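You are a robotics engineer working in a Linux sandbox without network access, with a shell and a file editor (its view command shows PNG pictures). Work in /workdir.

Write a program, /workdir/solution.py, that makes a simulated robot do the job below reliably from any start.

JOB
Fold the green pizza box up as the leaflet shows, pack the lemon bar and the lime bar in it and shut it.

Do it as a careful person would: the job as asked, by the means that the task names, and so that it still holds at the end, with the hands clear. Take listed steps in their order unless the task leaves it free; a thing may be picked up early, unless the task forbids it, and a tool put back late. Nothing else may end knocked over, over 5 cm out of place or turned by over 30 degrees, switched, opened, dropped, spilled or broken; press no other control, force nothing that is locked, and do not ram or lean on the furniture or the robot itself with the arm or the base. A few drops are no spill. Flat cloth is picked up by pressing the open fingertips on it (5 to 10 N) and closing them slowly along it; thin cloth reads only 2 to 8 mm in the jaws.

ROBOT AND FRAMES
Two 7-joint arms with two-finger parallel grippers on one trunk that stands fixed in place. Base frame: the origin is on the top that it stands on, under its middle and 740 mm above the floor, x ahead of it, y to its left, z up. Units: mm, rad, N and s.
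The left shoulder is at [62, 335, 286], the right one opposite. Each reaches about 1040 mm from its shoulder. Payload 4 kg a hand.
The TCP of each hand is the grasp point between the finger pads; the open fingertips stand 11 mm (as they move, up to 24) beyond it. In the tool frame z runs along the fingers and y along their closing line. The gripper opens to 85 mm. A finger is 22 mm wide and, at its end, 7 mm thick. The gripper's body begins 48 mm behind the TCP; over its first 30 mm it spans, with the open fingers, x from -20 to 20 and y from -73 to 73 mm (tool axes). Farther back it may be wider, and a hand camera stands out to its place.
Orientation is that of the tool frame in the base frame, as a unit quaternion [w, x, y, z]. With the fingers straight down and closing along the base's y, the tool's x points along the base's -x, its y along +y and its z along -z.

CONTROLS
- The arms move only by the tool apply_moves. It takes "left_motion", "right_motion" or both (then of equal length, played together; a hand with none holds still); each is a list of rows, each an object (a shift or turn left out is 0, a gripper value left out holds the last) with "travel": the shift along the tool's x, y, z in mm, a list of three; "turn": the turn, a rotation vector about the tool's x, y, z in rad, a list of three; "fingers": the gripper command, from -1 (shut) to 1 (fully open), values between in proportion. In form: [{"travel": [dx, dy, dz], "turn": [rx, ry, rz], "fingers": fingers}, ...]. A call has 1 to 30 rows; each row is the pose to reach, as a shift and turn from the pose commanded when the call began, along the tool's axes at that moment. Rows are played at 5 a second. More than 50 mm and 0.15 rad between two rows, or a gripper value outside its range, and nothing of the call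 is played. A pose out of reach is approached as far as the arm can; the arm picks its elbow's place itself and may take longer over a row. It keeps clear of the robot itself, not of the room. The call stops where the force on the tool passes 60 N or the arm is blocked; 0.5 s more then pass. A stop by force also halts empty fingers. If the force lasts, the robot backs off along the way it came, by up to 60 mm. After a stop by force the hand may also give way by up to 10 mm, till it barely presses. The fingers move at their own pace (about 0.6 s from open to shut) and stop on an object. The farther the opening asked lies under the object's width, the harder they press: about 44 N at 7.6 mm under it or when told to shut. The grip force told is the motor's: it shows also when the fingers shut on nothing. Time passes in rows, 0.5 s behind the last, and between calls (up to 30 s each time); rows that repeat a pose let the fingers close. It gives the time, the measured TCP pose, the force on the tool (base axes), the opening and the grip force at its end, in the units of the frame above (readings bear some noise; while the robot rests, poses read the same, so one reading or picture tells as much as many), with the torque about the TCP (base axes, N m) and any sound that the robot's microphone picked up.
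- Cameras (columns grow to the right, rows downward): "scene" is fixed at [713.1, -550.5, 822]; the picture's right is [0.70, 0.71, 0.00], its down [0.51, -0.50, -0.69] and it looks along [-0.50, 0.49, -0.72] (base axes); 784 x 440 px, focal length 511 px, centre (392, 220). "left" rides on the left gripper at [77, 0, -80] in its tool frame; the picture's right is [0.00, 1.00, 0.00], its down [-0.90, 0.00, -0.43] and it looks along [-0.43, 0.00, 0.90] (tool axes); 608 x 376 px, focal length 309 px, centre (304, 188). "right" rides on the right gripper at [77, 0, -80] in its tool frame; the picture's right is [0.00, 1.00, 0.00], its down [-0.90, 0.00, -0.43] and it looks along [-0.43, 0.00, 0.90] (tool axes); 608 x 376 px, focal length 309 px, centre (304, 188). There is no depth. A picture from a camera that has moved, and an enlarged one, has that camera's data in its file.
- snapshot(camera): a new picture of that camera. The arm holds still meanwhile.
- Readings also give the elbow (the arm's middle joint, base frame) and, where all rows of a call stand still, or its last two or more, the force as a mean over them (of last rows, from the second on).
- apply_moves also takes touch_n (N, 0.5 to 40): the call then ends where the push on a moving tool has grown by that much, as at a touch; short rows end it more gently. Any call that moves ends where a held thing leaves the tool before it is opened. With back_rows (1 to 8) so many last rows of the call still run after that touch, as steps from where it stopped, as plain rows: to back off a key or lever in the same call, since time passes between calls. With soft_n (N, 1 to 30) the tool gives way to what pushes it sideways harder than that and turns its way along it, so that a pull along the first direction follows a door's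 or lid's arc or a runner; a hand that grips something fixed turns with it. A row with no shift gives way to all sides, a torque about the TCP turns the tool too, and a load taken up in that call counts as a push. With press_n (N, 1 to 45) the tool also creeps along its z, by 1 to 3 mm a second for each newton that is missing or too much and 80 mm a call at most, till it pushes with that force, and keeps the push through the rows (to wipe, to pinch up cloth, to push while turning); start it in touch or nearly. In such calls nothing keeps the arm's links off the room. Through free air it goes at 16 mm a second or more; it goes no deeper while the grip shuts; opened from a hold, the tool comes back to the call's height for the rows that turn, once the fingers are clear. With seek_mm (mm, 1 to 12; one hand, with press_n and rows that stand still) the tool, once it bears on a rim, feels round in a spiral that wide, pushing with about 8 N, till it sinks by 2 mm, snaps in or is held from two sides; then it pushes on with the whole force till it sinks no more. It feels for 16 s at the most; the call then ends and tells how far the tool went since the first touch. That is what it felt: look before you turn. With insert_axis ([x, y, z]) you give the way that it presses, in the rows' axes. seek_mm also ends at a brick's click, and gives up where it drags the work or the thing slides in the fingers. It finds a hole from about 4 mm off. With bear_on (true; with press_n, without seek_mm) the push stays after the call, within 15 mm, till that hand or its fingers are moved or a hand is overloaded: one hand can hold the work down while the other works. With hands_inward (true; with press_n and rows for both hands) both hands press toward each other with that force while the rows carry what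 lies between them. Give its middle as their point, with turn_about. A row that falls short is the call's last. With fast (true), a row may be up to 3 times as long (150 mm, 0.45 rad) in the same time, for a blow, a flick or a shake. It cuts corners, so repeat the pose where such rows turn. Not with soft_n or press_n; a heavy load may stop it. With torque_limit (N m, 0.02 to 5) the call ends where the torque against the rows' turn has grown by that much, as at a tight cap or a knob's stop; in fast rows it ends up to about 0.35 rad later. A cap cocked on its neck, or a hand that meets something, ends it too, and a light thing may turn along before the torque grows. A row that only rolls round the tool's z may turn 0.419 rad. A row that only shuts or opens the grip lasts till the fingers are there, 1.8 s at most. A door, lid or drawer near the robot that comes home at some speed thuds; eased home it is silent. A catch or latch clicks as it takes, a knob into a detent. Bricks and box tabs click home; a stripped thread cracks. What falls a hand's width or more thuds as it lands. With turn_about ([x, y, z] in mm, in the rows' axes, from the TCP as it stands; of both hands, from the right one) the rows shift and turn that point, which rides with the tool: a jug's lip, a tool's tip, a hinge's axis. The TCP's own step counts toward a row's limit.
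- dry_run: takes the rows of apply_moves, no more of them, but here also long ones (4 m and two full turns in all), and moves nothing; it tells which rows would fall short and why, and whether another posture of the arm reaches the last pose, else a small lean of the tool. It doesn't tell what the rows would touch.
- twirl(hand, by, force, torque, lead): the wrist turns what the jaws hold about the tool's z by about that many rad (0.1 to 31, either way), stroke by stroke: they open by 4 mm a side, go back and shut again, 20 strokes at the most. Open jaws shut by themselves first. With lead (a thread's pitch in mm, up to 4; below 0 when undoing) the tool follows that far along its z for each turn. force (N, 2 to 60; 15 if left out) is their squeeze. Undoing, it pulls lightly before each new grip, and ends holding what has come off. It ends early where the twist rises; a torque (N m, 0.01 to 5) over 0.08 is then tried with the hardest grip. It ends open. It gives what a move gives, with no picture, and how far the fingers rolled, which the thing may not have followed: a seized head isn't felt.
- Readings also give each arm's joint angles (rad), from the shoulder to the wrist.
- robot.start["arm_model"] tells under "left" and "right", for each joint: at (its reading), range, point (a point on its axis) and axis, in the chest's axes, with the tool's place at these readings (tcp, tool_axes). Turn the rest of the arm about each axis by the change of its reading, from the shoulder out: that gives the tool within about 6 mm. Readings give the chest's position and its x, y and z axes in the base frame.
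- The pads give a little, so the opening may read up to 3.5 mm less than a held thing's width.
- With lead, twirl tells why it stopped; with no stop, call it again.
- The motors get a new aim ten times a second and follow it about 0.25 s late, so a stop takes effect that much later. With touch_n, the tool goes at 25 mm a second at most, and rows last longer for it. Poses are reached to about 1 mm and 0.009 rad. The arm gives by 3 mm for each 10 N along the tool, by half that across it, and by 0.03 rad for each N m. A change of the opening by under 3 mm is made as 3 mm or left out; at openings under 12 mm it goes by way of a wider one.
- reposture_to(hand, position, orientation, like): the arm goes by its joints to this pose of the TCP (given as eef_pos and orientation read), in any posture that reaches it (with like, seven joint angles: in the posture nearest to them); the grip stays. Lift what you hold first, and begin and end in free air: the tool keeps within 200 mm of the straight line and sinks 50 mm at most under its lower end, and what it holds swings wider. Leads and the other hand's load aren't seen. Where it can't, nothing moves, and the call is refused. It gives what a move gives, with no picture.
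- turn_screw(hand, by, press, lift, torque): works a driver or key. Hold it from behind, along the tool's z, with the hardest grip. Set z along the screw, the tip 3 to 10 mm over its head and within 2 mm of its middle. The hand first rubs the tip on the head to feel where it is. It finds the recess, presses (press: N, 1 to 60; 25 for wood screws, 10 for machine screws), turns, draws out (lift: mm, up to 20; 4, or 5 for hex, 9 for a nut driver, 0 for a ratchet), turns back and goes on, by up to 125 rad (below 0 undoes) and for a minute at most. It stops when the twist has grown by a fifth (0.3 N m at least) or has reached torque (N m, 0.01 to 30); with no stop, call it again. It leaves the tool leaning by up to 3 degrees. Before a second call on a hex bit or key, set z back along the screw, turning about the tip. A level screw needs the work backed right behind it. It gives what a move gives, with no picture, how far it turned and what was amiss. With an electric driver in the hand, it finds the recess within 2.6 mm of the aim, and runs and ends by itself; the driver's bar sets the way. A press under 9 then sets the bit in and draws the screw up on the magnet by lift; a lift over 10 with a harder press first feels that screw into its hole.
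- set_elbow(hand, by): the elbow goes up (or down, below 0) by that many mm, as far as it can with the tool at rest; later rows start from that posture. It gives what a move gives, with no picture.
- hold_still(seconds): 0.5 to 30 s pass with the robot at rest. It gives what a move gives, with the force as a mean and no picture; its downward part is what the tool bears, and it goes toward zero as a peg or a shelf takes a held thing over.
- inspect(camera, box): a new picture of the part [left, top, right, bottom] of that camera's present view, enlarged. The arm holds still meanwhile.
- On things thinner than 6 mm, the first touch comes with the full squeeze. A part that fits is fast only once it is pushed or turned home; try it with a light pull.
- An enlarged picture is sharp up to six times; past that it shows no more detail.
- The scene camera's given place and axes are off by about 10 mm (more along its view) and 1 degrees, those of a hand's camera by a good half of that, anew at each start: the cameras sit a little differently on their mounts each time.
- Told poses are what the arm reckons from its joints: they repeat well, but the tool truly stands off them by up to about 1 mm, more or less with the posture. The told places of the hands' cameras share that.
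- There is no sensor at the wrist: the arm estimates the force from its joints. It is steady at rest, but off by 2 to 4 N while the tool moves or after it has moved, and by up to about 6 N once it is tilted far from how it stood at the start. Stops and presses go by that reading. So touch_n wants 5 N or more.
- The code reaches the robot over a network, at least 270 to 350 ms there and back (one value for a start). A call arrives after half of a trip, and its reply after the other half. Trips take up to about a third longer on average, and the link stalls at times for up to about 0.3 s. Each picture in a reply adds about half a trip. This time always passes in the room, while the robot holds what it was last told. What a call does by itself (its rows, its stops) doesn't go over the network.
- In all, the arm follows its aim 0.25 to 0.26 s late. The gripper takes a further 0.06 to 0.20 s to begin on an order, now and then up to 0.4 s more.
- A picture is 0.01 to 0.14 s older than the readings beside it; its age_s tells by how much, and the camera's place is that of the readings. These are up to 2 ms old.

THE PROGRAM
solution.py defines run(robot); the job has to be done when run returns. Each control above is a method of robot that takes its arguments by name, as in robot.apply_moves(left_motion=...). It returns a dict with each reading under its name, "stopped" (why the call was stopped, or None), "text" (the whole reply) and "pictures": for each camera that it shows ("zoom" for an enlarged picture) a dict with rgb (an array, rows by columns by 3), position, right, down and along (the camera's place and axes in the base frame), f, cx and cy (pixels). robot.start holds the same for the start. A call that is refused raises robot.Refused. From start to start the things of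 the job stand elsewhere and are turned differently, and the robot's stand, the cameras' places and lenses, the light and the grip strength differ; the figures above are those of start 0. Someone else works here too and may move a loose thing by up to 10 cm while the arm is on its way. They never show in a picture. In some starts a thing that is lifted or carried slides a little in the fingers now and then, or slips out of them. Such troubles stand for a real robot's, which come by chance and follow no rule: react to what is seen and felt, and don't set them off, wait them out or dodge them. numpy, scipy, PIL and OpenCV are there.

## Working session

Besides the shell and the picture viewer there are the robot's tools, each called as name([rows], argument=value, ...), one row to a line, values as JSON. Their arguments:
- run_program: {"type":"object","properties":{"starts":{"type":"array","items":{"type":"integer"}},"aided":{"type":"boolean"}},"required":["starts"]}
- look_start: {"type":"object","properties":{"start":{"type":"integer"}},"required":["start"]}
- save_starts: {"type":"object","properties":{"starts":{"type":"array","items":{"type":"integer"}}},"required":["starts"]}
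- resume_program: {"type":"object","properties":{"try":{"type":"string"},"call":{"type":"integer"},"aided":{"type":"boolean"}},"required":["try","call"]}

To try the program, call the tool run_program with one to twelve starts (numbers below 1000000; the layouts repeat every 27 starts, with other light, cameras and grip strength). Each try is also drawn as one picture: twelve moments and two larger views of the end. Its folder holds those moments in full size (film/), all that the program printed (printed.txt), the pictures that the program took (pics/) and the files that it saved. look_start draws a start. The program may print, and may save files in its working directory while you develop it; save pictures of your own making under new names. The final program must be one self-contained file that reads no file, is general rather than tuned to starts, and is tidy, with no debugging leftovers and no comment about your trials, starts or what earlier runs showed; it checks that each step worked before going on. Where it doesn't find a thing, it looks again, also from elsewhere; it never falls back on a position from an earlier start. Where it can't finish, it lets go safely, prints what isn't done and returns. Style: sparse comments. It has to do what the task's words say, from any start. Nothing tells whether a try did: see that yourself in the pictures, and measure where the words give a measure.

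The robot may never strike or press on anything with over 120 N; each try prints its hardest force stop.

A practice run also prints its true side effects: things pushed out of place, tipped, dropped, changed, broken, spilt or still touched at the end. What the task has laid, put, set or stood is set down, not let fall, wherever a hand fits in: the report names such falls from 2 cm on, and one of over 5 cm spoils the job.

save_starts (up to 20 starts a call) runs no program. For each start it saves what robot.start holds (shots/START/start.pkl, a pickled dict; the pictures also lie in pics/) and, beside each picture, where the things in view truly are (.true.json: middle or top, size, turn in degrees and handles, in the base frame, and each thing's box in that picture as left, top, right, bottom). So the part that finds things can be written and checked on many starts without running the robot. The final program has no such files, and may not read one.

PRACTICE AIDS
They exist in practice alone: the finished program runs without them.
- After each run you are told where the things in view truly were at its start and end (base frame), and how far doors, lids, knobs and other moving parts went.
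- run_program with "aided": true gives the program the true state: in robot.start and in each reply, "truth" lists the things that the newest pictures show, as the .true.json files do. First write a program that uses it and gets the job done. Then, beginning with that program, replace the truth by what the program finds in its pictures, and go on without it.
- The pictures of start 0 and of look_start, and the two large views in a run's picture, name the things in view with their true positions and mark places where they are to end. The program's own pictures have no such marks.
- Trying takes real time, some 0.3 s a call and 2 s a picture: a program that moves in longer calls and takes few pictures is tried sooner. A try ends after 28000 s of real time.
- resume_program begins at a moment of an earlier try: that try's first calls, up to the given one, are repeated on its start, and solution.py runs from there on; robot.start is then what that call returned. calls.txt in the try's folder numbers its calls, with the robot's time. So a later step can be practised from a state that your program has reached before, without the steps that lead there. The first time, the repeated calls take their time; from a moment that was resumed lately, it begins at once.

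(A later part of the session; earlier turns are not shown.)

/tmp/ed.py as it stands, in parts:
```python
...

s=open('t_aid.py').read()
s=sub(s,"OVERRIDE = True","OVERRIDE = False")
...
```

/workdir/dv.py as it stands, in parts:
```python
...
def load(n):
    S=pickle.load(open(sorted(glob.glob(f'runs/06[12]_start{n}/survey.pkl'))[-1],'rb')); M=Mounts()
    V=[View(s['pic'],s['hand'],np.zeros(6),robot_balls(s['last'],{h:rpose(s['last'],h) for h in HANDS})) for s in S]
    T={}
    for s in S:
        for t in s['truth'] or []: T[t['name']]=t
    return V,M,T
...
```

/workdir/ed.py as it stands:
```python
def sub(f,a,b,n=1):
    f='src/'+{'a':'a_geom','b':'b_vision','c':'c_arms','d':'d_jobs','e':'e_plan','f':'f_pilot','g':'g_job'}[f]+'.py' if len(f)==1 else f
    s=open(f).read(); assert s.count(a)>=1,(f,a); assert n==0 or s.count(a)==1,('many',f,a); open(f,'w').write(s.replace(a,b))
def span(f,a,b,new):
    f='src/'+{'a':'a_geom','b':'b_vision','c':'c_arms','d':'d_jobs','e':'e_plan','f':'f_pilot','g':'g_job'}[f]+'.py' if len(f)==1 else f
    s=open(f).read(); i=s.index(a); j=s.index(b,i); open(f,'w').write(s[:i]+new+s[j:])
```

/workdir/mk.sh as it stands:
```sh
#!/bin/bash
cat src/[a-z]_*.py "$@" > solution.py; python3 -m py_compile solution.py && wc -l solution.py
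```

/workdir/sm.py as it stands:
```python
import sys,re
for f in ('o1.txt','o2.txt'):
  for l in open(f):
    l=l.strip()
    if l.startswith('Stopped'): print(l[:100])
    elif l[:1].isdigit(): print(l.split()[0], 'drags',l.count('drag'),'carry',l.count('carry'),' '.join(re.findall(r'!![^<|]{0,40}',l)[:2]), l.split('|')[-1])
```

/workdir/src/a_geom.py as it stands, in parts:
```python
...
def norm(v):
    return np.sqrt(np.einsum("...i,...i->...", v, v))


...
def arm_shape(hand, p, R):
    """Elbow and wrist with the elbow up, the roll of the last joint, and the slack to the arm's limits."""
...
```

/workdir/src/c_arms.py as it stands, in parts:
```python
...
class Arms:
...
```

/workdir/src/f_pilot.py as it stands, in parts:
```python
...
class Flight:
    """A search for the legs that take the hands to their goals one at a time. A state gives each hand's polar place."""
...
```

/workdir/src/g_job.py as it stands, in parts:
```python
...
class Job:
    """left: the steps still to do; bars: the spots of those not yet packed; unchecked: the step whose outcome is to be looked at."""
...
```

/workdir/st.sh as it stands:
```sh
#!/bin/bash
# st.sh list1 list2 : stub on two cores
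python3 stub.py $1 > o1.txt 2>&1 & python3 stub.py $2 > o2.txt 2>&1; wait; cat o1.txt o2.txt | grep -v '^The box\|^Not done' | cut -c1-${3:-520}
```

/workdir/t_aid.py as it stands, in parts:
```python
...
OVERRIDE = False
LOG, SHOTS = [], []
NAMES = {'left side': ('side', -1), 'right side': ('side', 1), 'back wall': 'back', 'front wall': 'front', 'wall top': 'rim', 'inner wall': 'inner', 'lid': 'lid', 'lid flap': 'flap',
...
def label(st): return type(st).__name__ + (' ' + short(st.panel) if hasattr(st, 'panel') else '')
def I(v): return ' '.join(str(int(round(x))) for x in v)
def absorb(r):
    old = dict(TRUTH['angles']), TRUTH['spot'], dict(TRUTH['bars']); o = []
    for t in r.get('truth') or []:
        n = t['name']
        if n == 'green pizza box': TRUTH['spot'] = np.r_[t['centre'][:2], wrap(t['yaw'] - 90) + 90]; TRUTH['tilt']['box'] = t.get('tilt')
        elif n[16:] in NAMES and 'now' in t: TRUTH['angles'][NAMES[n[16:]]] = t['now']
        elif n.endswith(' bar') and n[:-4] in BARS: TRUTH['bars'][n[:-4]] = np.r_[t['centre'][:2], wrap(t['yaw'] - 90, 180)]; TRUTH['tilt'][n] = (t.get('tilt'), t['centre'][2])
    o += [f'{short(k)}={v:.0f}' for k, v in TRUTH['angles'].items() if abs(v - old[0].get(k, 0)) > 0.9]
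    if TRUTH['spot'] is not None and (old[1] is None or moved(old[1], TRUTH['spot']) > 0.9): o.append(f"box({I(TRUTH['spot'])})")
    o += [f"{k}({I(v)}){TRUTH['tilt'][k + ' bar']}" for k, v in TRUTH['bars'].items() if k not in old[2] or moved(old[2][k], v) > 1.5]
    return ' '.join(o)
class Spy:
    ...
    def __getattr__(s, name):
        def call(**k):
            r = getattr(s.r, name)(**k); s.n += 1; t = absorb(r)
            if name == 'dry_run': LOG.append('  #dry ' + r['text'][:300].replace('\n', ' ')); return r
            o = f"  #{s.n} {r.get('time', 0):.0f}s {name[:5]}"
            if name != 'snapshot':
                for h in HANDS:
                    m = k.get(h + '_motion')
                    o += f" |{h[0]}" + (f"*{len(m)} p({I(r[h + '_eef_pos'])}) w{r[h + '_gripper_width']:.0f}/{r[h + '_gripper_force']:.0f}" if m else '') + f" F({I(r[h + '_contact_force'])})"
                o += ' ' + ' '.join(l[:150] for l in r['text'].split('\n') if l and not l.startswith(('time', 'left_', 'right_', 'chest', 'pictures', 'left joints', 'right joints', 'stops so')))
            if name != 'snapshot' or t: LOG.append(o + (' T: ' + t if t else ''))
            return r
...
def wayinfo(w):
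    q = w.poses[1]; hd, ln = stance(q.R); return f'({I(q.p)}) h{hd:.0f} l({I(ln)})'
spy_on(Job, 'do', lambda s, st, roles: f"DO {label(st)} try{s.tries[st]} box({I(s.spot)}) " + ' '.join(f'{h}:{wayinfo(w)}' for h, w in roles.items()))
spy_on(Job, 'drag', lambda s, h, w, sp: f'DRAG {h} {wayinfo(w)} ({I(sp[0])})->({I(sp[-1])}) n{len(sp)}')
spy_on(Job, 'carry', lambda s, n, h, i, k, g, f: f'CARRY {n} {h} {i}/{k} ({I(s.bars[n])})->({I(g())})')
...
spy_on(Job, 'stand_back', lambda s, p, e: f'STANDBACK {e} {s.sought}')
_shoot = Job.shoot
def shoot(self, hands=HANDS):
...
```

```bash
cd /workdir && python3 - <<'E'
import pickle,glob
W=pickle.load(open('rooms.pkl','rb'))
for f in sorted(glob.glob('runs/089*/room.pkl')+glob.glob('runs/09*/room.pkl')):
    s=int(f.split('start')[1].split('/')[0]); D=pickle.load(open(f,'rb'))
    if s!=113: W[s%27]=(D['spot'],D['bars'],D['height'],D['table'])
pickle.dump(W,open('rooms.pkl','wb'))
E
timeout 3000 ./st.sh "5 7 3 15 16 19 0 1 2 4 6 8 9 10" "17 18 23 21 11 12 13 14 20 22 24 25 26" > /dev/null; python3 sm.py
```

```text
Still running in the background as job /tmp/bash_jobs.1000/51567cdf5d97 (pid 14877).
```

```bash
cd /workdir && cat /tmp/bash_jobs.1000/51567cdf5d97/stdout | cut -c1-200
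```

```text
5 drags 6 carry 4   robot 758s calls 255 slack 3 cpu 44
7 drags 6 carry 4   robot 782s calls 260 slack 4 cpu 41
3 drags 2 carry 4   robot 635s calls 214 slack 9 cpu 92
15 drags 2 carry 2   robot 622s calls 203 slack -16 cpu 69
16 drags 6 carry 5 !!there is no clear way for the hands carr  robot 816s calls 268 slack -1 cpu 66
19 drags 3 carry 4   robot 709s calls 234 slack 7 cpu 70
0 drags 2 carry 2   robot 643s calls 207 slack 17 cpu 106
1 drags 2 carry 2   robot 656s calls 210 slack -10 cpu 92
2 drags 3 carry 2   robot 649s calls 216 slack 7 cpu 54
4 drags 2 carry 3   robot 668s calls 218 slack -3 cpu 89
6 drags 2 carry 2   robot 635s calls 203 slack 7 cpu 99
8 drags 2 carry 2   robot 639s calls 205 slack -10 cpu 102
9 drags 4 carry 5   robot 708s calls 236 slack -6 cpu 103
10 drags 4 carry 4   robot 680s calls 227 slack -6 cpu 87
17 drags 5 carry 4   robot 727s calls 245 slack -6 cpu 58
18 drags 3 carry 3   robot 691s calls 225 slack -6 cpu 61
23 drags 2 carry 2   robot 623s calls 204 slack -4 cpu 68
21 drags 2 carry 2   robot 671s calls 214 slack 5 cpu 87
11 drags 3 carry 3   robot 691s calls 224 slack 4 cpu 100
12 drags 2 carry 3   robot 630s calls 208 slack 7 cpu 92
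13 drags 4 carry 4   robot 703s calls 234 slack 2 cpu 94
14 drags 2 carry 4   robot 717s calls 239 slack -6 cpu 91
20 drags 3 carry 2   robot 644s calls 210 slack 3 cpu 86
22 drags 3 carry 3   robot 666s calls 213 slack 3 cpu 88
24 drags 5 carry 4 !!no hand can take a bar to the box dragr[  robot 750s calls 247 slack -1 cpu 109
25 drags 5 carry 3   robot 716s calls 239 slack 1 cpu 65
26 drags 3 carry 3   robot 650s calls 219 slack -6 cpu 85
```

```bash
cd /workdir && python3 - <<'E'
from ed import *
sub('t_aid.py',"""        elif n.endswith(' bar')""","""        elif not n.startswith('green pizza') and not n.endswith(' bar'):
            c = np.array(t['centre'][:2]); was = OTHERS.setdefault(n, c)
            if norm(c - was) > 2.5: o.append(f'MOVED {n}({I(c - was)})'); OTHERS[n] = c
        elif n.endswith(' bar')""")
sub('t_aid.py',"LOG, SHOTS = [], []","LOG, SHOTS, OTHERS = [], [], {}")
sub('t_aid.py',"if name == 'dry_run': LOG.append('  #dry ' + r['text'][:300].replace('\\n', ' ')); return r","""if name == 'dry_run':
                if 'short by' in r['text']: LOG.append('  #dry ' + r['text'][:200].replace('\\n', ' '))
                return r""")
sub('t_aid.py',"_shoot = Job.shoot","""_mend = Arms.mend_elbow
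def mend(self, h, slack):
    dev = lambda: norm(arm_shape(h, *self.aim[h][:2])[0] - self.last[h + '_elbow']); a = dev(); _mend(self, h, slack)
    if a > slack: LOG.append(f'  MEND {h} {a:.0f}->{dev():.0f}')
Arms.mend_elbow = mend
_search = Flight.search
def search(self):
    if self.berth: LOG.append(f'BERTH {self.berth}')
    return _search(self)
Flight.search = search
_shoot = Job.shoot""")
sub('t_aid.py','''f"DO {label(st)} try''','''f"DO {'LEEWAY ' * (s.room.leeway > 0)}{label(st)} try''')
sub('t_aid.py',"""f'DRAG {h} {wayinfo(w)}""","""f'DRAG {"LEEWAY " * (s.room.leeway > 0)}{h} {wayinfo(w)}""")
E
./mk.sh t_aid.py
cat > tr.sh <<'E'
#!/bin/bash
# tr.sh RUNPREFIX : troubles
for d in runs/$1*; do echo "== ${d#runs/} mend $(grep -c MEND $d/log.txt) dry $(grep -c '#dry' $d/log.txt) retry: $(grep -E '^DO .*try[1-9]' $d/log.txt | awk '{print $2 $3}' | tr '\n' ' ')"; grep -oE "^TROUBLE.*|^BERTH.*|LEEWAY [A-Za-z]*|MOVED [^)]*\)|^Traceback|^[A-Za-z]*Error.*" $d/log.txt | cut -c1-${2:-130} | uniq -c | head -12; done
E
chmod +x tr.sh
```

```text
2179 solution.py
```

run_program(starts=[108,113,100,115,140,124,125,138,132], aided=true)

```text
start 108: the program ran to its end; ended at 984 s after 694 calls; force stops 0; side effects: none; picture: runs/092_start108/film.png
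truly, at the start (base frame, mm): green pizza box middle [149.0, -112.0, 2.0], turned -168.0 degrees; lemon bar middle [288.0, 205.0, 10.0], turned -160.0 degrees; green pizza box inside top [150.0, -113.0, 3.0], turned -168.0 degrees; lime bar middle [45.0, 204.0, 10.0], turned -53.0 degrees; green pizza box left side middle [249.0, -91.0, 2.0], turned to -0.0 degrees (shut 90.0, open 0.0); green pizza box left front ear middle [228.0, 14.0, 2.0], turned to -0.0 degrees (shut 90.0, open 0.0); green pizza box left back ear middle [271.0, -195.0, 2.0], turned to 0.0 degrees (shut 90.0, open 0.0); green lolly mould middle [590.0, 784.0, 39.0], turned 0.0 degrees; green pizza box front wall middle [128.0, -6.0, 2.0], turned to -0.0 degrees (shut 90.0, open 0.0); purple lolly mould middle [515.0, 824.0, 39.0], turned 0.0 degrees; green pizza box wall top middle [122.0, 22.0, 2.0], turned to -0.0 degrees (shut 90.0, open 0.0); green pizza box inner wall middle [116.0, 50.0, 2.0], turned to 0.0 degrees (shut 90.0, open 0.0); green pizza box back wall middle [171.0, -217.0, 2.0], turned to -0.0 degrees (shut 90.0, open 0.0); green pizza box left lid wing middle [282.0, -301.0, 2.0], turned to 0.0 degrees (shut 90.0, open 0.0)
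truly, at the end (base frame, mm): green pizza box inside top [304.0, -2.0, 3.0], turned 161.0 degrees; green pizza box lid middle [303.0, -5.0, 50.0], turned to 91.5 degrees (shut 90.0, open 0.0); green pizza box back wall middle [277.0, -78.0, 27.0], turned to 90.5 degrees (shut 90.0, open 0.0); green pizza box left lid wing middle [372.0, -27.0, 30.0], turned to 88.1 degrees (shut 90.0, open 0.0); green pizza box left side middle [376.0, -26.0, 27.0], turned to 91.0 degrees (shut 90.0, open 0.0); green pizza box wall top middle [330.0, 73.0, 53.0], turned to 80.3 degrees (shut 90.0, open 0.0); green pizza box right lid wing middle [235.0, 21.0, 30.0], turned to 87.9 degrees (shut 90.0, open 0.0); green pizza box right side middle [232.0, 25.0, 27.0], turned to 89.8 degrees (shut 90.0, open 0.0); green pizza box lid flap middle [326.0, 63.0, 27.0], turned to 100.5 degrees (shut 90.0, open 0.0); green pizza box inner wall middle [329.0, 70.0, 28.0], turned to 98.8 degrees (shut 90.0, open 0.0); green pizza box front wall middle [331.0, 76.0, 27.0], turned to 89.5 degrees (shut 90.0, open 0.0)
truly, parts that move: green pizza box left side turns from 90 (shut) to 0 (open) degrees: -0 at the start, -0.1 to 157.8 on the way, 91 at the end; green pizza box left front ear turns from 90 (shut) to 0 (open) degrees: -0 at the start, -68.5 to 156.9 on the way, 89.6 at the end; green pizza box left back ear turns from 90 (shut) to 0 (open) degrees: 0 at the start, -68.4 to 156 on the way, 90 at the end; green pizza box front wall turns from 90 (shut) to 0 (open) degrees: -0 at the start, -0.1 to 90 on the way, 89.5 at the end; green pizza box wall top turns from 90 (shut) to 0 (open) degrees: -0 at the start, -0.3 to 81.1 on the way, 80.3 at the end; green pizza box inner wall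 turns from 90 (shut) to 0 (open) degrees: 0 at the start, 0 to 110.1 on the way, 98.8 at the end; green pizza box back wall turns from 90 (shut) to 0 (open) degrees: -0 at the start, -3 to 90.5 on the way, 90.5 at the end; green pizza box left lid wing turns from 90 (shut) to 0 (open) degrees: 0 at the start, -0.1 to 105.4 on the way, 88.1 at the end
The box is folded, holds both bars and is shut.

start 113: the program ran to its end; ended at 1176 s after 667 calls; force stops 0; side effects: none; picture: runs/092_start113/film.png
truly, at the start (base frame, mm): green pizza box middle [50.0, 179.0, 2.0], turned 5.0 degrees; lemon bar middle [18.0, -181.0, 10.0], turned 175.0 degrees; green pizza box inside top [50.0, 180.0, 3.0], turned 5.0 degrees; lime bar middle [272.0, -172.0, 10.0], turned 82.0 degrees; leaflet middle [343.0, 239.0, 133.0], turned -86.0 degrees; loaf tin middle [445.0, -230.0, 35.0], turned -84.0 degrees; green pizza box right side middle [152.0, 187.0, 2.0], turned to -0.0 degrees (shut 90.0, open 0.0); green pizza box right front ear middle [161.0, 80.0, 2.0], turned to -0.0 degrees (shut 90.0, open 0.0); green pizza box right lid wing middle [124.0, 398.0, 2.0], turned to 0.0 degrees (shut 90.0, open 0.0)
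truly, at the end (base frame, mm): green pizza box inside top [184.0, -72.0, 3.0], turned 12.0 degrees; green pizza box lid middle [183.0, -69.0, 51.0], turned to 90.9 degrees (shut 90.0, open 0.0); green pizza box left lid wing middle [113.0, -87.0, 31.0], turned to 88.0 degrees (shut 90.0, open 0.0); green pizza box right lid wing middle [255.0, -56.0, 31.0], turned to 88.0 degrees (shut 90.0, open 0.0); green pizza box right side middle [259.0, -57.0, 27.0], turned to 89.9 degrees (shut 90.0, open 0.0); green pizza box left side middle [109.0, -90.0, 27.0], turned to 89.9 degrees (shut 90.0, open 0.0); green pizza box back wall middle [167.0, 6.0, 27.0], turned to 90.5 degrees (shut 90.0, open 0.0); green pizza box wall top middle [201.0, -150.0, 53.0], turned to 79.9 degrees (shut 90.0, open 0.0); green pizza box lid flap middle [199.0, -139.0, 28.0], turned to 101.2 degrees (shut 90.0, open 0.0); green pizza box inner wall middle [200.0, -146.0, 29.0], turned to 99.2 degrees (shut 90.0, open 0.0); green pizza box front wall middle [202.0, -153.0, 27.0], turned to 89.5 degrees (shut 90.0, open 0.0); loaf tin middle [445.0, -230.0, 35.0], turned -84.0 degrees; leaflet middle [343.0, 239.0, 133.0], turned -86.0 degrees
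truly, parts that move: green pizza box right side turns from 90 (shut) to 0 (open) degrees: -0 at the start, -0 to 156.4 on the way, 89.9 at the end; green pizza box right front ear turns from 90 (shut) to 0 (open) degrees: -0 at the start, -63.9 to 157.7 on the way, 89.6 at the end; green pizza box right lid wing turns from 90 (shut) to 0 (open) degrees: 0 at the start, -0.1 to 105.7 on the way, 88 at the end; green pizza box front wall turns from 90 (shut) to 0 (open) degrees: -0 at the start, -0.2 to 90.5 on the way, 89.5 at the end; green pizza box back wall turns from 90 (shut) to 0 (open) degrees: -0 at the start, -3.5 to 90.5 on the way, 90.5 at the end; green pizza box wall top turns from 90 (shut) to 0 (open) degrees: -0 at the start, -0.1 to 80.8 on the way, 79.9 at the end; green pizza box inner wall turns from 90 (shut) to 0 (open) degrees: 0 at the start, 0 to 106.5 on the way, 99.2 at the end; green pizza box right back ear turns from 90 (shut) to 0 (open) degrees: 0 at the start, -63.9 to 158.4 on the way, 90.5 at the end
The box is folded, holds both bars and is shut.

start 100: the program ran to its end; ended at 1182 s after 692 calls; force stops 0; side effects: none; picture: runs/092_start100/film.png
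truly, at the start (base frame, mm): green pizza box middle [161.0, 138.0, 2.0], turned -3.0 degrees; lemon bar middle [216.0, -281.0, 10.0], turned 22.0 degrees; green pizza box inside top [161.0, 139.0, 3.0], turned -3.0 degrees; lime bar middle [42.0, -147.0, 10.0], turned 68.0 degrees; leaflet middle [430.0, 244.0, 133.0], turned -93.0 degrees; green pizza box right front ear middle [256.0, 24.0, 2.0], turned to -0.0 degrees (shut 90.0, open 0.0); green pizza box right side middle [263.0, 131.0, 2.0], turned to -0.0 degrees (shut 90.0, open 0.0); loaf tin middle [495.0, -280.0, 35.0], turned -84.0 degrees; green pizza box right back ear middle [269.0, 238.0, 2.0], turned to 0.0 degrees (shut 90.0, open 0.0); green pizza box front wall middle [154.0, 30.0, 2.0], turned to -0.0 degrees (shut 90.0, open 0.0); green pizza box wall top middle [153.0, 2.0, 2.0], turned to -0.0 degrees (shut 90.0, open 0.0); green pizza box inner wall middle [151.0, -27.0, 2.0], turned to 0.0 degrees (shut 90.0, open 0.0); green pizza box back wall middle [167.0, 245.0, 2.0], turned to -0.0 degrees (shut 90.0, open 0.0); green pizza box right lid wing middle [265.0, 344.0, 2.0], turned to 0.0 degrees (shut 90.0, open 0.0); green pizza box left front ear middle [53.0, 36.0, 2.0], turned to -0.0 degrees (shut 90.0, open 0.0); green pizza box left side middle [59.0, 144.0, 2.0], turned to -0.0 degrees (shut 90.0, open 0.0)
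truly, at the end (base frame, mm): green pizza box middle [336.0, -107.0, 2.0], turned 53.0 degrees; green pizza box lid flap middle [393.0, -149.0, 76.0], turned to 93.4 degrees (shut 90.0, open 0.0); green pizza box wall top middle [399.0, -154.0, 53.0], turned to 83.9 degrees (shut 90.0, open 0.0); green pizza box right lid wing middle [380.0, -49.0, 57.0], turned to 87.8 degrees (shut 90.0, open 0.0); green pizza box lid middle [330.0, -102.0, 75.0], turned to 72.9 degrees (shut 90.0, open 0.0); green pizza box front wall middle [402.0, -156.0, 27.0], turned to 89.5 degrees (shut 90.0, open 0.0); green pizza box back wall middle [271.0, -58.0, 27.0], turned to 90.4 degrees (shut 90.0, open 0.0); green pizza box right side middle [382.0, -45.0, 27.0], turned to 89.8 degrees (shut 90.0, open 0.0); leaflet middle [430.0, 244.0, 133.0], turned -93.0 degrees; loaf tin middle [495.0, -280.0, 35.0], turned -84.0 degrees; green pizza box left lid wing middle [294.0, -166.0, 57.0], turned to 87.6 degrees (shut 90.0, open 0.0); green pizza box left side middle [291.0, -169.0, 27.0], turned to 89.4 degrees (shut 90.0, open 0.0)
truly, parts that move: green pizza box right front ear turns from 90 (shut) to 0 (open) degrees: -0 at the start, -69.8 to 156.1 on the way, 89.6 at the end; green pizza box right side turns from 90 (shut) to 0 (open) degrees: -0 at the start, -0.1 to 158.2 on the way, 89.8 at the end; green pizza box right back ear turns from 90 (shut) to 0 (open) degrees: 0 at the start, -69.8 to 154.4 on the way, 90 at the end; green pizza box front wall turns from 90 (shut) to 0 (open) degrees: -0 at the start, -0.2 to 90.5 on the way, 89.5 at the end; green pizza box wall top turns from 90 (shut) to 0 (open) degrees: -0 at the start, -0.1 to 83.9 on the way, 83.9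 at the end; green pizza box inner wall turns from 90 (shut) to 0 (open) degrees: 0 at the start, 0 to 108.5 on the way, 95.3 at the end; green pizza box back wall turns from 90 (shut) to 0 (open) degrees: -0 at the start, -3.6 to 90.4 on the way, 90.4 at the end; green pizza box right lid wing turns from 90 (shut) to 0 (open) degrees: 0 at the start, -0.1 to 109.1 on the way, 87.8 at the end
Stopped: shutting the lid does not work
Not done: shutting the lid

start 115: the program ran to its end; ended at 1218 s after 842 calls; force stops 0; side effects: none; picture: runs/092_start115/film.png
truly, at the start (base frame, mm): green pizza box middle [101.0, -161.0, 2.0], turned -172.0 degrees; lemon bar middle [104.0, 98.0, 10.0], turned 91.0 degrees; green pizza box inside top [101.0, -163.0, 3.0], turned -172.0 degrees; lime bar middle [70.0, 198.0, 10.0], turned 117.0 degrees; green pizza box left lid wing middle [220.0, -360.0, 2.0], turned to 0.0 degrees (shut 90.0, open 0.0)
truly, at the end (base frame, mm): green pizza box middle [165.0, -22.0, 2.0], turned -120.0 degrees; lemon bar middle [-60.0, 222.0, 10.0], turned 180.0 degrees; green pizza box inside top [167.0, -23.0, 3.0], turned -120.0 degrees; lime bar middle [70.0, 198.0, 10.0], turned 117.0 degrees; green pizza box lid flap middle [359.0, -132.0, 145.0], turned to 100.5 degrees (shut 90.0, open 0.0); green pizza box wall top middle [97.0, 17.0, 53.0], turned to 79.5 degrees (shut 90.0, open 0.0); green pizza box left front ear middle [121.0, 58.0, 27.0], turned to 89.6 degrees (shut 90.0, open 0.0); green pizza box inner wall middle [101.0, 15.0, 29.0], turned to 99.6 degrees (shut 90.0, open 0.0); green pizza box front wall middle [94.0, 19.0, 27.0], turned to 89.5 degrees (shut 90.0, open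 0.0); green pizza box lid middle [322.0, -111.0, 83.0], turned to -0.1 degrees (shut 90.0, open 0.0); green pizza box left side middle [203.0, 44.0, 27.0], turned to 90.6 degrees (shut 90.0, open 0.0); green pizza box left lid wing middle [355.0, -36.0, 98.0], turned to 61.2 degrees (shut 90.0, open 0.0); green pizza box right lid wing middle [274.0, -178.0, 98.0], turned to 58.6 degrees (shut 90.0, open 0.0); green pizza box right side middle [128.0, -88.0, 27.0], turned to 90.1 degrees (shut 90.0, open 0.0); green pizza box left back ear middle [256.0, -19.0, 27.0], turned to 91.8 degrees (shut 90.0, open 0.0); green pizza box right back ear middle [210.0, -102.0, 27.0], turned to 90.2 degrees (shut 90.0, open 0.0)
truly, parts that move: green pizza box left lid wing turns from 90 (shut) to 0 (open) degrees: 0 at the start, -0.1 to 106.9 on the way, 61.2 at the end; green pizza box inner wall turns from 90 (shut) to 0 (open) degrees: 0 at the start, 0 to 115.7 on the way, 99.6 at the end; green pizza box left side turns from 90 (shut) to 0 (open) degrees: -0 at the start, -0 to 155.4 on the way, 90.6 at the end; green pizza box left back ear turns from 90 (shut) to 0 (open) degrees: 0 at the start, -60.5 to 160 on the way, 91.8 at the end; green pizza box back wall turns from 90 (shut) to 0 (open) degrees: -0 at the start, -3.9 to 0.5 on the way, -1.5 at the end; green pizza box left front ear turns from 90 (shut) to 0 (open) degrees: -0 at the start, -60.5 to 155.5 on the way, 89.6 at the end; green pizza box front wall turns from 90 (shut) to 0 (open) degrees: -0 at the start, -0 to 90.5 on the way, 89.5 at the end; green pizza box right side turns from 90 (shut) to 0 (open) degrees: -0 at the start, -0 to 158.5 on the way, 90.1 at the end
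Stopped: the arms are in each other's way
Not done: raising the back wall, packing the bars, bringing the lid down, shutting the lid

start 140: the program ran to its end; ended at 455 s after 488 calls; force stops 0; side effects: none; picture: runs/092_start140/film.png
truly, at the start (base frame, mm): green pizza box middle [50.0, 179.0, 2.0], turned 5.0 degrees; lemon bar middle [18.0, -181.0, 10.0], turned 175.0 degrees; lime bar middle [272.0, -172.0, 10.0], turned 82.0 degrees; leaflet middle [343.0, 240.0, 133.0], turned -86.0 degrees; loaf tin middle [445.0, -230.0, 35.0], turned -84.0 degrees; green pizza box right side middle [152.0, 187.0, 2.0], turned to -0.0 degrees (shut 90.0, open 0.0); green pizza box right front ear middle [161.0, 80.0, 2.0], turned to -0.0 degrees (shut 90.0, open 0.0); green pizza box right back ear middle [143.0, 294.0, 2.0], turned to 0.0 degrees (shut 90.0, open 0.0)
truly, at the end (base frame, mm): green pizza box middle [50.0, 179.0, 2.0], turned 5.0 degrees; lemon bar middle [18.0, -181.0, 10.0], turned 175.0 degrees; lime bar middle [272.0, -172.0, 10.0], turned 82.0 degrees; loaf tin middle [445.0, -230.0, 35.0], turned -84.0 degrees; leaflet middle [343.0, 240.0, 133.0], turned -86.0 degrees; green pizza box inner wall middle [64.0, 15.0, 2.0], turned to 0.0 degrees (shut 90.0, open 0.0); green pizza box right front ear middle [161.0, 80.0, 2.0], turned to -0.0 degrees (shut 90.0, open 0.0); green pizza box front wall middle [59.0, 72.0, 2.0], turned to -0.0 degrees (shut 90.0, open 0.0)
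truly, parts that move: green pizza box right side turns from 90 (shut) to 0 (open) degrees: -0 at the start, -0 to -0 on the way, -0 at the end; green pizza box right front ear turns from 90 (shut) to 0 (open) degrees: -0 at the start, -0 to -0 on the way, -0 at the end; green pizza box right back ear turns from 90 (shut) to 0 (open) degrees: 0 at the start, 0 to 0 on the way, 0 at the end; green pizza box front wall turns from 90 (shut) to 0 (open) degrees: -0 at the start, -0 to -0 on the way, -0 at the end; green pizza box back wall turns from 90 (shut) to 0 (open) degrees: -0 at the start, -0 to -0 on the way, -0 at the end; green pizza box inner wall turns from 90 (shut) to 0 (open) degrees: 0 at the start, 0 to 0 on the way, 0 at the end; green pizza box wall top turns from 90 (shut) to 0 (open) degrees: -0 at the start, -0 to -0 on the way, -0 at the end; green pizza box right lid wing turns from 90 (shut) to 0 (open) degrees: 0 at the start, 0 to 0 on the way, 0 at the end
Stopped: the arms are in each other's way
Not done: folding up a side, turning an ear in, lifting the front wall, rolling the front wall over, locking the front wall, folding up a wing, folding up a flap, raising the back wall, packing the bars, bringing the lid down, shutting the lid

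start 124: the program ran to its end; ended at 19 s after 9 calls; force stops 1, the hardest at 60 N; side effects: none; picture: runs/092_start124/film.png
truly, at the start (base frame, mm): green pizza box middle [48.0, 151.0, 2.0], turned 2.0 degrees; lemon bar middle [58.0, -177.0, 10.0], turned 4.0 degrees; green pizza box inside top [48.0, 152.0, 3.0], turned 2.0 degrees; lime bar middle [263.0, -208.0, 10.0], turned -58.0 degrees; leaflet middle [357.0, 196.0, 133.0], turned -87.0 degrees; loaf tin middle [445.0, -230.0, 35.0], turned -84.0 degrees; green pizza box right front ear middle [154.0, 46.0, 2.0], turned to -0.0 degrees (shut 90.0, open 0.0); green pizza box right side middle [151.0, 154.0, 2.0], turned to -0.0 degrees (shut 90.0, open 0.0); green pizza box right back ear middle [147.0, 261.0, 2.0], turned to 0.0 degrees (shut 90.0, open 0.0)
truly, at the end (base frame, mm): green pizza box middle [48.0, 151.0, 2.0], turned 2.0 degrees; lemon bar middle [58.0, -177.0, 10.0], turned 4.0 degrees; green pizza box inside top [48.0, 152.0, 3.0], turned 2.0 degrees; lime bar middle [263.0, -208.0, 10.0], turned -58.0 degrees; leaflet middle [357.0, 196.0, 133.0], turned -87.0 degrees; loaf tin middle [445.0, -230.0, 35.0], turned -84.0 degrees
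truly, parts that move: green pizza box right front ear turns from 90 (shut) to 0 (open) degrees: -0 at the start, -0 to -0 on the way, -0 at the end; green pizza box right side turns from 90 (shut) to 0 (open) degrees: -0 at the start, -0 to -0 on the way, -0 at the end; green pizza box right back ear turns from 90 (shut) to 0 (open) degrees: 0 at the start, 0 to 0 on the way, 0 at the end; green pizza box back wall turns from 90 (shut) to 0 (open) degrees: -0 at the start, -0 to -0 on the way, -0 at the end; green pizza box front wall turns from 90 (shut) to 0 (open) degrees: -0 at the start, -0 to -0 on the way, -0 at the end; green pizza box right lid wing turns from 90 (shut) to 0 (open) degrees: 0 at the start, 0 to 0 on the way, 0 at the end; green pizza box wall top turns from 90 (shut) to 0 (open) degrees: -0 at the start, -0 to -0 on the way, -0 at the end; green pizza box inner wall turns from 90 (shut) to 0 (open) degrees: 0 at the start, 0 to 0 on the way, 0 at the end
Stopped: stopped in row 6 (left hand): the force on the tool passed its limit at 60 N (the readings are from after the stop); the commanded pose is now the measured one
Not done: folding up a side, turning an ear in, lifting the front wall, rolling the front wall over, locking the front wall, folding up a wing, folding up a flap, raising the back wall, packing the bars, bringing the lid down, shutting the lid

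start 125: the program ran to its end; ended at 1511 s after 953 calls; force stops 3, the hardest at 77 N; side effects: none; picture: runs/092_start125/film.png
truly, at the start (base frame, mm): green pizza box middle [187.0, 111.0, 2.0], turned -3.0 degrees; lemon bar middle [45.0, -147.0, 10.0], turned 51.0 degrees; green pizza box inside top [188.0, 112.0, 3.0], turned -3.0 degrees; lime bar middle [212.0, -126.0, 10.0], turned 83.0 degrees; leaflet middle [428.0, 165.0, 133.0], turned -89.0 degrees; loaf tin middle [445.0, -230.0, 35.0], turned -84.0 degrees; green pizza box right back ear middle [294.0, 212.0, 2.0], turned to 0.0 degrees (shut 90.0, open 0.0); green pizza box right side middle [289.0, 106.0, 2.0], turned to -0.0 degrees (shut 90.0, open 0.0); green pizza box right lid wing middle [289.0, 319.0, 2.0], turned to 0.0 degrees (shut 90.0, open 0.0); green pizza box right front ear middle [284.0, -2.0, 2.0], turned to -0.0 degrees (shut 90.0, open 0.0); green pizza box back wall middle [193.0, 218.0, 2.0], turned to -0.0 degrees (shut 90.0, open 0.0); green pizza box lid middle [198.0, 320.0, 2.0], turned to 0.0 degrees (shut 90.0, open 0.0); green pizza box inner wall middle [179.0, -54.0, 2.0], turned to 0.0 degrees (shut 90.0, open 0.0); green pizza box front wall middle [182.0, 4.0, 2.0], turned to -0.0 degrees (shut 90.0, open 0.0); green pizza box wall top middle [181.0, -25.0, 2.0], turned to -0.0 degrees (shut 90.0, open 0.0); green pizza box lid flap middle [202.0, 417.0, 2.0], turned to 0.0 degrees (shut 90.0, open 0.0)
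truly, at the end (base frame, mm): green pizza box middle [225.0, -173.0, 2.0], turned -2.0 degrees; lemon bar middle [215.0, -163.0, 13.0], turned -95.0 degrees; green pizza box inside top [225.0, -171.0, 3.0], turned -2.0 degrees; lime bar middle [220.0, -214.0, 13.0], turned 83.0 degrees; green pizza box lid flap middle [227.0, -112.0, 180.0], turned to 101.2 degrees (shut 90.0, open 0.0); green pizza box left lid wing middle [146.0, -90.0, 114.0], turned to 60.8 degrees (shut 90.0, open 0.0); green pizza box right lid wing middle [309.0, -95.0, 114.0], turned to 60.1 degrees (shut 90.0, open 0.0); green pizza box lid middle [228.0, -75.0, 114.0], turned to 54.7 degrees (shut 90.0, open 0.0); leaflet middle [446.0, 162.0, 133.0], turned -90.0 degrees; green pizza box left side middle [148.0, -170.0, 27.0], turned to 89.8 degrees (shut 90.0, open 0.0); green pizza box back wall middle [228.0, -74.0, 21.0], turned to 48.6 degrees (shut 90.0, open 0.0); green pizza box right side middle [302.0, -175.0, 27.0], turned to 88.7 degrees (shut 90.0, open 0.0); green pizza box wall top middle [222.0, -251.0, 53.0], turned to 79.5 degrees (shut 90.0, open 0.0); green pizza box left front ear middle [175.0, -249.0, 27.0], turned to 89.6 degrees (shut 90.0, open 0.0); loaf tin middle [445.0, -230.0, 35.0], turned -84.0 degrees; green pizza box inner wall middle [222.0, -247.0, 29.0], turned to 99.5 degrees (shut 90.0, open 0.0)
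truly, parts that move: green pizza box right back ear turns from 90 (shut) to 0 (open) degrees: 0 at the start, -70.5 to 162.6 on the way, 149.9 at the end; green pizza box right side turns from 90 (shut) to 0 (open) degrees: -0 at the start, -0.1 to 158.5 on the way, 88.7 at the end; green pizza box right lid wing turns from 90 (shut) to 0 (open) degrees: 0 at the start, -0.1 to 105.1 on the way, 60.1 at the end; green pizza box right front ear turns from 90 (shut) to 0 (open) degrees: -0 at the start, -70.6 to 156.3 on the way, 89.6 at the end; green pizza box back wall turns from 90 (shut) to 0 (open) degrees: -0 at the start, -3.9 to 88.9 on the way, 48.6 at the end; green pizza box lid turns from 90 (shut) to 0 (open) degrees: 0 at the start, -0.7 to 92.7 on the way, 54.7 at the end; green pizza box inner wall turns from 90 (shut) to 0 (open) degrees: 0 at the start, -0.7 to 105.9 on the way, 99.5 at the end; green pizza box front wall turns from 90 (shut) to 0 (open) degrees: -0 at the start, -0.2 to 90.5 on the way, 89.6 at the end
Stopped: bringing the lid down does not work
Not done: bringing the lid down, shutting the lid

start 138: the program ran to its end; ended at 927 s after 605 calls; force stops 0; side effects: none; picture: runs/092_start138/film.png
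truly, at the start (base frame, mm): green pizza box middle [203.0, -124.0, 2.0], turned -158.0 degrees; lemon bar middle [236.0, 179.0, 10.0], turned -165.0 degrees; green pizza box inside top [203.0, -126.0, 3.0], turned -158.0 degrees; lime bar middle [-1.0, 116.0, 10.0], turned -96.0 degrees; green pizza box left back ear middle [337.0, -185.0, 2.0], turned to 0.0 degrees (shut 90.0, open 0.0); green pizza box left lid wing middle [368.0, -286.0, 2.0], turned to 0.0 degrees (shut 90.0, open 0.0); green pizza box left front ear middle [256.0, 14.0, 2.0], turned to -0.0 degrees (shut 90.0, open 0.0); green pizza box left side middle [297.0, -86.0, 2.0], turned to -0.0 degrees (shut 90.0, open 0.0); green pizza box back wall middle [243.0, -224.0, 2.0], turned to -0.0 degrees (shut 90.0, open 0.0); green pizza box lid middle [282.0, -318.0, 2.0], turned to -0.0 degrees (shut 90.0, open 0.0); green pizza box inner wall middle [140.0, 28.0, 2.0], turned to -0.0 degrees (shut 90.0, open 0.0); green pizza box lid flap middle [318.0, -408.0, 2.0], turned to 0.0 degrees (shut 90.0, open 0.0); green pizza box wall top middle [151.0, 2.0, 2.0], turned to -0.0 degrees (shut 90.0, open 0.0); green pizza box front wall middle [162.0, -25.0, 2.0], turned to -0.0 degrees (shut 90.0, open 0.0); green pizza box right back ear middle [148.0, -262.0, 2.0], turned to 0.0 degrees (shut 90.0, open 0.0); green pizza box right lid wing middle [198.0, -356.0, 2.0], turned to 0.0 degrees (shut 90.0, open 0.0)
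truly, at the end (base frame, mm): green pizza box lid middle [211.0, 93.0, 50.0], turned to 91.2 degrees (shut 90.0, open 0.0); green pizza box back wall middle [212.0, 16.0, 27.0], turned to 90.5 degrees (shut 90.0, open 0.0); green pizza box right lid wing middle [139.0, 95.0, 31.0], turned to 87.9 degrees (shut 90.0, open 0.0); green pizza box right side middle [135.0, 97.0, 27.0], turned to 89.8 degrees (shut 90.0, open 0.0); green pizza box wall top middle [211.0, 176.0, 53.0], turned to 80.0 degrees (shut 90.0, open 0.0); green pizza box left lid wing middle [284.0, 96.0, 31.0], turned to 88.0 degrees (shut 90.0, open 0.0); green pizza box left side middle [288.0, 98.0, 27.0], turned to 89.9 degrees (shut 90.0, open 0.0); green pizza box lid flap middle [211.0, 165.0, 28.0], turned to 101.1 degrees (shut 90.0, open 0.0); green pizza box inner wall middle [211.0, 172.0, 29.0], turned to 99.1 degrees (shut 90.0, open 0.0); green pizza box front wall middle [211.0, 180.0, 27.0], turned to 89.5 degrees (shut 90.0, open 0.0)
truly, parts that move: green pizza box left back ear turns from 90 (shut) to 0 (open) degrees: 0 at the start, -68 to 157.8 on the way, 90.1 at the end; green pizza box left lid wing turns from 90 (shut) to 0 (open) degrees: 0 at the start, -0.1 to 106 on the way, 88 at the end; green pizza box left front ear turns from 90 (shut) to 0 (open) degrees: -0 at the start, -68.1 to 158.2 on the way, 89.6 at the end; green pizza box left side turns from 90 (shut) to 0 (open) degrees: -0 at the start, -0.1 to 157.7 on the way, 89.9 at the end; green pizza box back wall turns from 90 (shut) to 0 (open) degrees: -0 at the start, -3.7 to 90.5 on the way, 90.5 at the end; green pizza box lid turns from 90 (shut) to 0 (open) degrees: -0 at the start, -0.7 to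 91.2 on the way, 91.2 at the end; green pizza box inner wall turns from 90 (shut) to 0 (open) degrees: -0 at the start, -0 to 115.4 on the way, 99.1 at the end; green pizza box lid flap turns from 90 (shut) to 0 (open) degrees: 0 at the start, 0 to 172 on the way, 101.1 at the end
The box is folded, holds both bars and is shut.

start 132: the program ran to its end; ended at 1040 s after 652 calls; force stops 0; side effects: none; picture: runs/092_start132/film.png
truly, at the start (base frame, mm): green pizza box middle [232.0, -163.0, 2.0], turned 179.0 degrees; lemon bar middle [255.0, 114.0, 10.0], turned 42.0 degrees; green pizza box inside top [232.0, -165.0, 3.0], turned 179.0 degrees; lime bar middle [124.0, 127.0, 10.0], turned -9.0 degrees; green pizza box left back ear middle [333.0, -271.0, 2.0], turned to 0.0 degrees (shut 90.0, open 0.0); green pizza box left lid wing middle [321.0, -377.0, 2.0], turned to 0.0 degrees (shut 90.0, open 0.0); green pizza box left side middle [334.0, -164.0, 2.0], turned to -0.0 degrees (shut 90.0, open 0.0); green pizza box lid middle [230.0, -372.0, 2.0], turned to 0.0 degrees (shut 90.0, open 0.0); green pizza box back wall middle [231.0, -270.0, 2.0], turned to -0.0 degrees (shut 90.0, open 0.0); green pizza box lid flap middle [229.0, -470.0, 2.0], turned to 0.0 degrees (shut 90.0, open 0.0); green pizza box left front ear middle [335.0, -57.0, 2.0], turned to -0.0 degrees (shut 90.0, open 0.0); green pizza box right lid wing middle [138.0, -375.0, 2.0], turned to 0.0 degrees (shut 90.0, open 0.0); green pizza box right back ear middle [129.0, -269.0, 2.0], turned to 0.0 degrees (shut 90.0, open 0.0); green pizza box front wall middle [233.0, -56.0, 2.0], turned to -0.0 degrees (shut 90.0, open 0.0); green pizza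 box right side middle [130.0, -162.0, 2.0], turned to -0.0 degrees (shut 90.0, open 0.0); green pizza box wall top middle [234.0, -27.0, 2.0], turned to -0.0 degrees (shut 90.0, open 0.0)
truly, at the end (base frame, mm): green pizza box middle [276.0, 100.0, 2.0], turned -180.0 degrees; green pizza box inside top [276.0, 98.0, 3.0], turned -180.0 degrees; green pizza box lid middle [276.0, 96.0, 50.0], turned to 91.5 degrees (shut 90.0, open 0.0); green pizza box left lid wing middle [349.0, 98.0, 30.0], turned to 88.0 degrees (shut 90.0, open 0.0); green pizza box left side middle [353.0, 100.0, 27.0], turned to 89.9 degrees (shut 90.0, open 0.0); green pizza box wall top middle [276.0, 179.0, 53.0], turned to 80.3 degrees (shut 90.0, open 0.0); green pizza box lid flap middle [276.0, 167.0, 27.0], turned to 100.9 degrees (shut 90.0, open 0.0); green pizza box inner wall middle [276.0, 175.0, 28.0], turned to 98.7 degrees (shut 90.0, open 0.0); green pizza box front wall middle [276.0, 182.0, 27.0], turned to 89.5 degrees (shut 90.0, open 0.0); green pizza box back wall middle [276.0, 19.0, 27.0], turned to 90.5 degrees (shut 90.0, open 0.0); green pizza box right lid wing middle [203.0, 98.0, 30.0], turned to 88.1 degrees (shut 90.0, open 0.0); green pizza box right side middle [200.0, 100.0, 27.0], turned to 90.7 degrees (shut 90.0, open 0.0)
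truly, parts that move: green pizza box left back ear turns from 90 (shut) to 0 (open) degrees: 0 at the start, -70.8 to 155.2 on the way, 90 at the end; green pizza box left lid wing turns from 90 (shut) to 0 (open) degrees: 0 at the start, -0.1 to 104.4 on the way, 88 at the end; green pizza box left side turns from 90 (shut) to 0 (open) degrees: -0 at the start, -0.1 to 158.6 on the way, 89.9 at the end; green pizza box lid turns from 90 (shut) to 0 (open) degrees: 0 at the start, -0.8 to 91.5 on the way, 91.5 at the end; green pizza box back wall turns from 90 (shut) to 0 (open) degrees: -0 at the start, -2.9 to 90.5 on the way, 90.5 at the end; green pizza box lid flap turns from 90 (shut) to 0 (open) degrees: 0 at the start, -0.1 to 171.8 on the way, 100.9 at the end; green pizza box left front ear turns from 90 (shut) to 0 (open) degrees: -0 at the start, -70.8 to 155.8 on the way, 89.6 at the end; green pizza box right lid wing turns from 90 (shut) to 0 (open) degrees: 0 at the start, -0.1 to 99.2 on the way, 88.1 at the end
The box is folded, holds both bars and is shut.
```

```bash
cd /workdir; ./tr.sh 092 110; grep -h MEND runs/092*/log.txt | awk '{print $3}' | python3 -c "
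import sys,numpy as np
A=np.array([l.strip().split('->') for l in sys.stdin],float); print(len(A)); 
for lo,hi in ((15,40),(40,80),(80,120),(120,500)): m=(A[:,0]>=lo)&(A[:,0]<hi); print(lo,hi,m.sum(),np.percentile(A[m,1],[10,50,75,90]))"; cat runs/092_start124/log.txt | cut -c1-250
```

```text
== 092_start100 mend 72 dry 58 retry: LowerLidtry1 PressLidtry1 PressLidtry2 PressLidtry3 PressLidtry4 PressLidtry5 
      1 BERTH 25
      1 BERTH 50
      1 BERTH 75
      1 TROUBLE the arms are in each other's way @fly<bring<approach<do<h
      1 BERTH 25
      1 BERTH 50
      1 BERTH 75
      1 TROUBLE the arms are in each other's way @fly<bring<approach<do<h
      1 BERTH 25
      1 BERTH 50
      1 BERTH 75
      1 TROUBLE the arms are in each other's way @fly<bring<approach<do<h
== 092_start108 mend 98 dry 154 retry: LiftFronttry1 
      1 BERTH 25
      1 BERTH 50
      1 BERTH 75
      1 TROUBLE the arms are in each other's way @fly<bring<approach<do<h
      1 BERTH 25
      1 BERTH 50
      1 BERTH 75
      1 TROUBLE the arms are in each other's way @fly<bring<approach<do<h
      1 BERTH 25
      1 BERTH 50
      1 BERTH 75
      1 TROUBLE the arms are in each other's way @fly<bring<approach<do<h
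== 092_start113 mend 36 dry 30 retry: Folds- 
      1 BERTH 25
      1 BERTH 50
      1 BERTH 75
      1 TROUBLE the arms are in each other's way @fly<bring<approach<do<h
      1 BERTH 25
      1 BERTH 50
      1 BERTH 75
      1 TROUBLE the arms are in each other's way @fly<bring<approach<do<h
      1 BERTH 25
      1 BERTH 50
      1 BERTH 75
      1 TROUBLE the arms are in each other's way @fly<bring<approach<do<h
== 092_start115 mend 154 dry 196 retry: Folds- Folds+ 
      1 BERTH 25
      1 BERTH 50
      1 BERTH 75
      1 TROUBLE the arms are in each other's way @fly<bring<approach<do<h
      1 BERTH 25
      1 BERTH 50
      1 BERTH 75
      1 TROUBLE the arms are in each other's way @fly<bring<approach<do<h
      1 BERTH 25
      1 BERTH 50
      1 BERTH 75
      1 TROUBLE the arms are in each other's way @fly<bring<approach<do<h
== 092_start124 mend 0 dry 0 retry: 
== 092_start125 mend 68 dry 116 retry: Eare-+ LiftFronttry1 LowerLidtry1 LowerLidtry1 LowerLidtry2 LowerLidtry2 LowerLidtry2 LowerLidtry2 LowerLidtry2 LowerLidtry2 LowerLidtry2 LowerLidtry3 LowerLidtry4 LEEWAYLowerLid 
      1 BERTH 25
      1 BERTH 50
      1 BERTH 75
      1 TROUBLE the arms are in each other's way @fly<bring<approach<do<h
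      1 BERTH 25
      1 BERTH 50
      1 BERTH 75
      1 TROUBLE the arms are in each other's way @fly<bring<approach<do<h
      1 TROUBLE a pose was out of reach @play<must<go<perform<do
      2 BERTH 25
      1 BERTH 50
      1 BERTH 75
== 092_start132 mend 57 dry 70 retry: LiftFronttry1 LiftFronttry1 
      1 BERTH 25
      1 BERTH 50
      1 BERTH 75
      1 TROUBLE the arms are in each other's way @fly<bring<approach<do<h
      1 BERTH 25
      1 BERTH 50
      1 BERTH 75
      1 TROUBLE the arms are in each other's way @fly<bring<approach<do<h
      1 BERTH 25
      1 BERTH 50
      1 BERTH 75
      1 TROUBLE the arms are in each other's way @fly<bring<approach<do<h
== 092_start138 mend 62 dry 100 retry: 
      1 BERTH 25
      1 BERTH 50
      1 BERTH 25
      1 BERTH 50
      1 BERTH 75
      1 TROUBLE the arms are in each other's way @fly<bring<approach<carry<h
      1 BERTH 25
      1 BERTH 50
      1 BERTH 75
      1 TROUBLE the arms are in each other's way @fly<bring<stand_back<h<find_bars
      1 BERTH 25
      1 BERTH 50
== 092_start140 mend 206 dry 208 retry: 
      1 BERTH 25
      1 BERTH 50
      1 BERTH 75
      1 TROUBLE the arms are in each other's way @fly<bring<approach<do<h
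      1 BERTH 25
      1 BERTH 50
      1 BERTH 75
      1 TROUBLE the arms are in each other's way @fly<bring<approach<do<h
      1 BERTH 25
      1 BERTH 50
      1 BERTH 75
      1 TROUBLE the arms are in each other's way @fly<bring<approach<do<h
753
15 40 481 [15. 29. 30. 32.]
40 80 216 [41. 45. 46. 54.]
80 120 36 [29.5 55.5 62.  68.5]
120 500 20 [29.8  49.   68.25 74.3 ]
  #1 2s apply |l*5 p(450 98 405) w0/22 F(2 0 -1) |r*5 p(454 -299 404) w0/22 F(0 0 0) 
  #2 5s repos |l F(0 -1 0) |r F(0 0 0) 
  #3 10s repos |l F(0 -1 0) |r F(0 -1 1) 
  #6 16s apply |l*17 p(400 186 414) w0/22 F(0 1 0) |r*17 p(400 -185 414) w0/22 F(-1 -1 0) 
  #9 19s apply |l*6 p(529 228 373) w6/2 F(-2 0 -2) |r*6 p(531 -230 373) w0/22 F(-1 0 -1) stopped in row 6 (left hand): the force on the tool passed its limit at 60 N (the readings are from after the stop); the commanded pose is now the mea
END real 18s
```

```bash
cd /workdir && grep -h '#dry' runs/092*/log.txt | sed -E 's/[0-9.]+/N/g' | cut -c1-110 | sort | uniq -c | sort -rn | head -8; grep -m8 -B1 '#dry' runs/092_start140/log.txt | cut -c1-230 | head -12; grep -m3 -B1 '#dry' runs/092_start138/log.txt | cut -c1-230
```

```text
    194   #dry right hand would fall short: row N, N (row N: the arm would meet the robot's body; short by N mm and N 
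    168   #dry left hand would fall short: row N, N (row N: the arm would meet the robot's body; short by N mm and N r
     57   #dry right hand would fall short: row N, N, N, N, N, N, N (row N: joint N, N at its end (N is at the shoulde
     48   #dry left hand would fall short: row N (row N: joint N, N at its end (N is at the shoulder); short by N mm a
     32   #dry right hand would fall short: row N, N, N, N (row N: joint N, N at its end (N is at the shoulder); short
     30   #dry right hand would fall short: row N, N, N (row N: joint N, N at its end (N is at the shoulder); short by
     30   #dry right hand would fall short: row N (row N: joint N, N at its end (N is at the shoulder); short by N mm 
     28   #dry left hand would fall short: row N, N (row N: joint N, N at its end (N is at the shoulder); short by N m
DO Fold s+ try0 box(49 179 5) left:(144 -54 25) h180 l(0 -10) right:(-44 0 27) h180 l(0 0)
  #dry right hand would fall short: row 14, 15, 16, 17, 18 (row 14: the arm would meet the robot's body; short by 18.0 mm and 2.443 rad; another posture of the arm reaches the last pose)
--
  MEND right 17->16
  #dry right hand would fall short: row 14, 15, 16, 17, 18 (row 14: the arm would meet the robot's body; short by 18.0 mm and 2.443 rad; another posture of the arm reaches the last pose)
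BERTH 25
  #dry right hand would fall short: row 14, 15, 16, 17, 18 (row 14: the arm would meet the robot's body; short by 15.0 mm and 2.182 rad; another posture of the arm reaches the last pose)
--
  MEND right 16->16
  #dry right hand would fall short: row 14, 15, 16, 17, 18 (row 14: the arm would meet the robot's body; short by 15.0 mm and 2.182 rad; another posture of the arm reaches the last pose)
--
  MEND left 87->32
DO Fold s+ try0 box(201 -122 202) left:(144 -50 24) h0 l(0 0) right:(-44 4 28) h180 l(0 10)
  #dry left hand would fall short: row 14, 15, 16, 17, 18 (row 14: the arm would meet the robot's body; short by 13.0 mm and 2.059 rad; another posture of the arm reaches the last pose)
--
  MEND right 19->19
  #dry left hand would fall short: row 14, 15, 16, 17, 18 (row 14: the arm would meet the robot's body; short by 13.0 mm and 2.059 rad; another posture of the arm reaches the last pose)
--
  #23 65s apply |l*6 p(416 343 330) w0/26 F(-2 -1 0) |r F(-2 -3 1) 
  #dry left hand would fall short: row 14, 15, 16 (row 14: the arm would meet the robot's body; short by 11.0 mm and 1.658 rad; another posture of the arm reaches the last pose)
```

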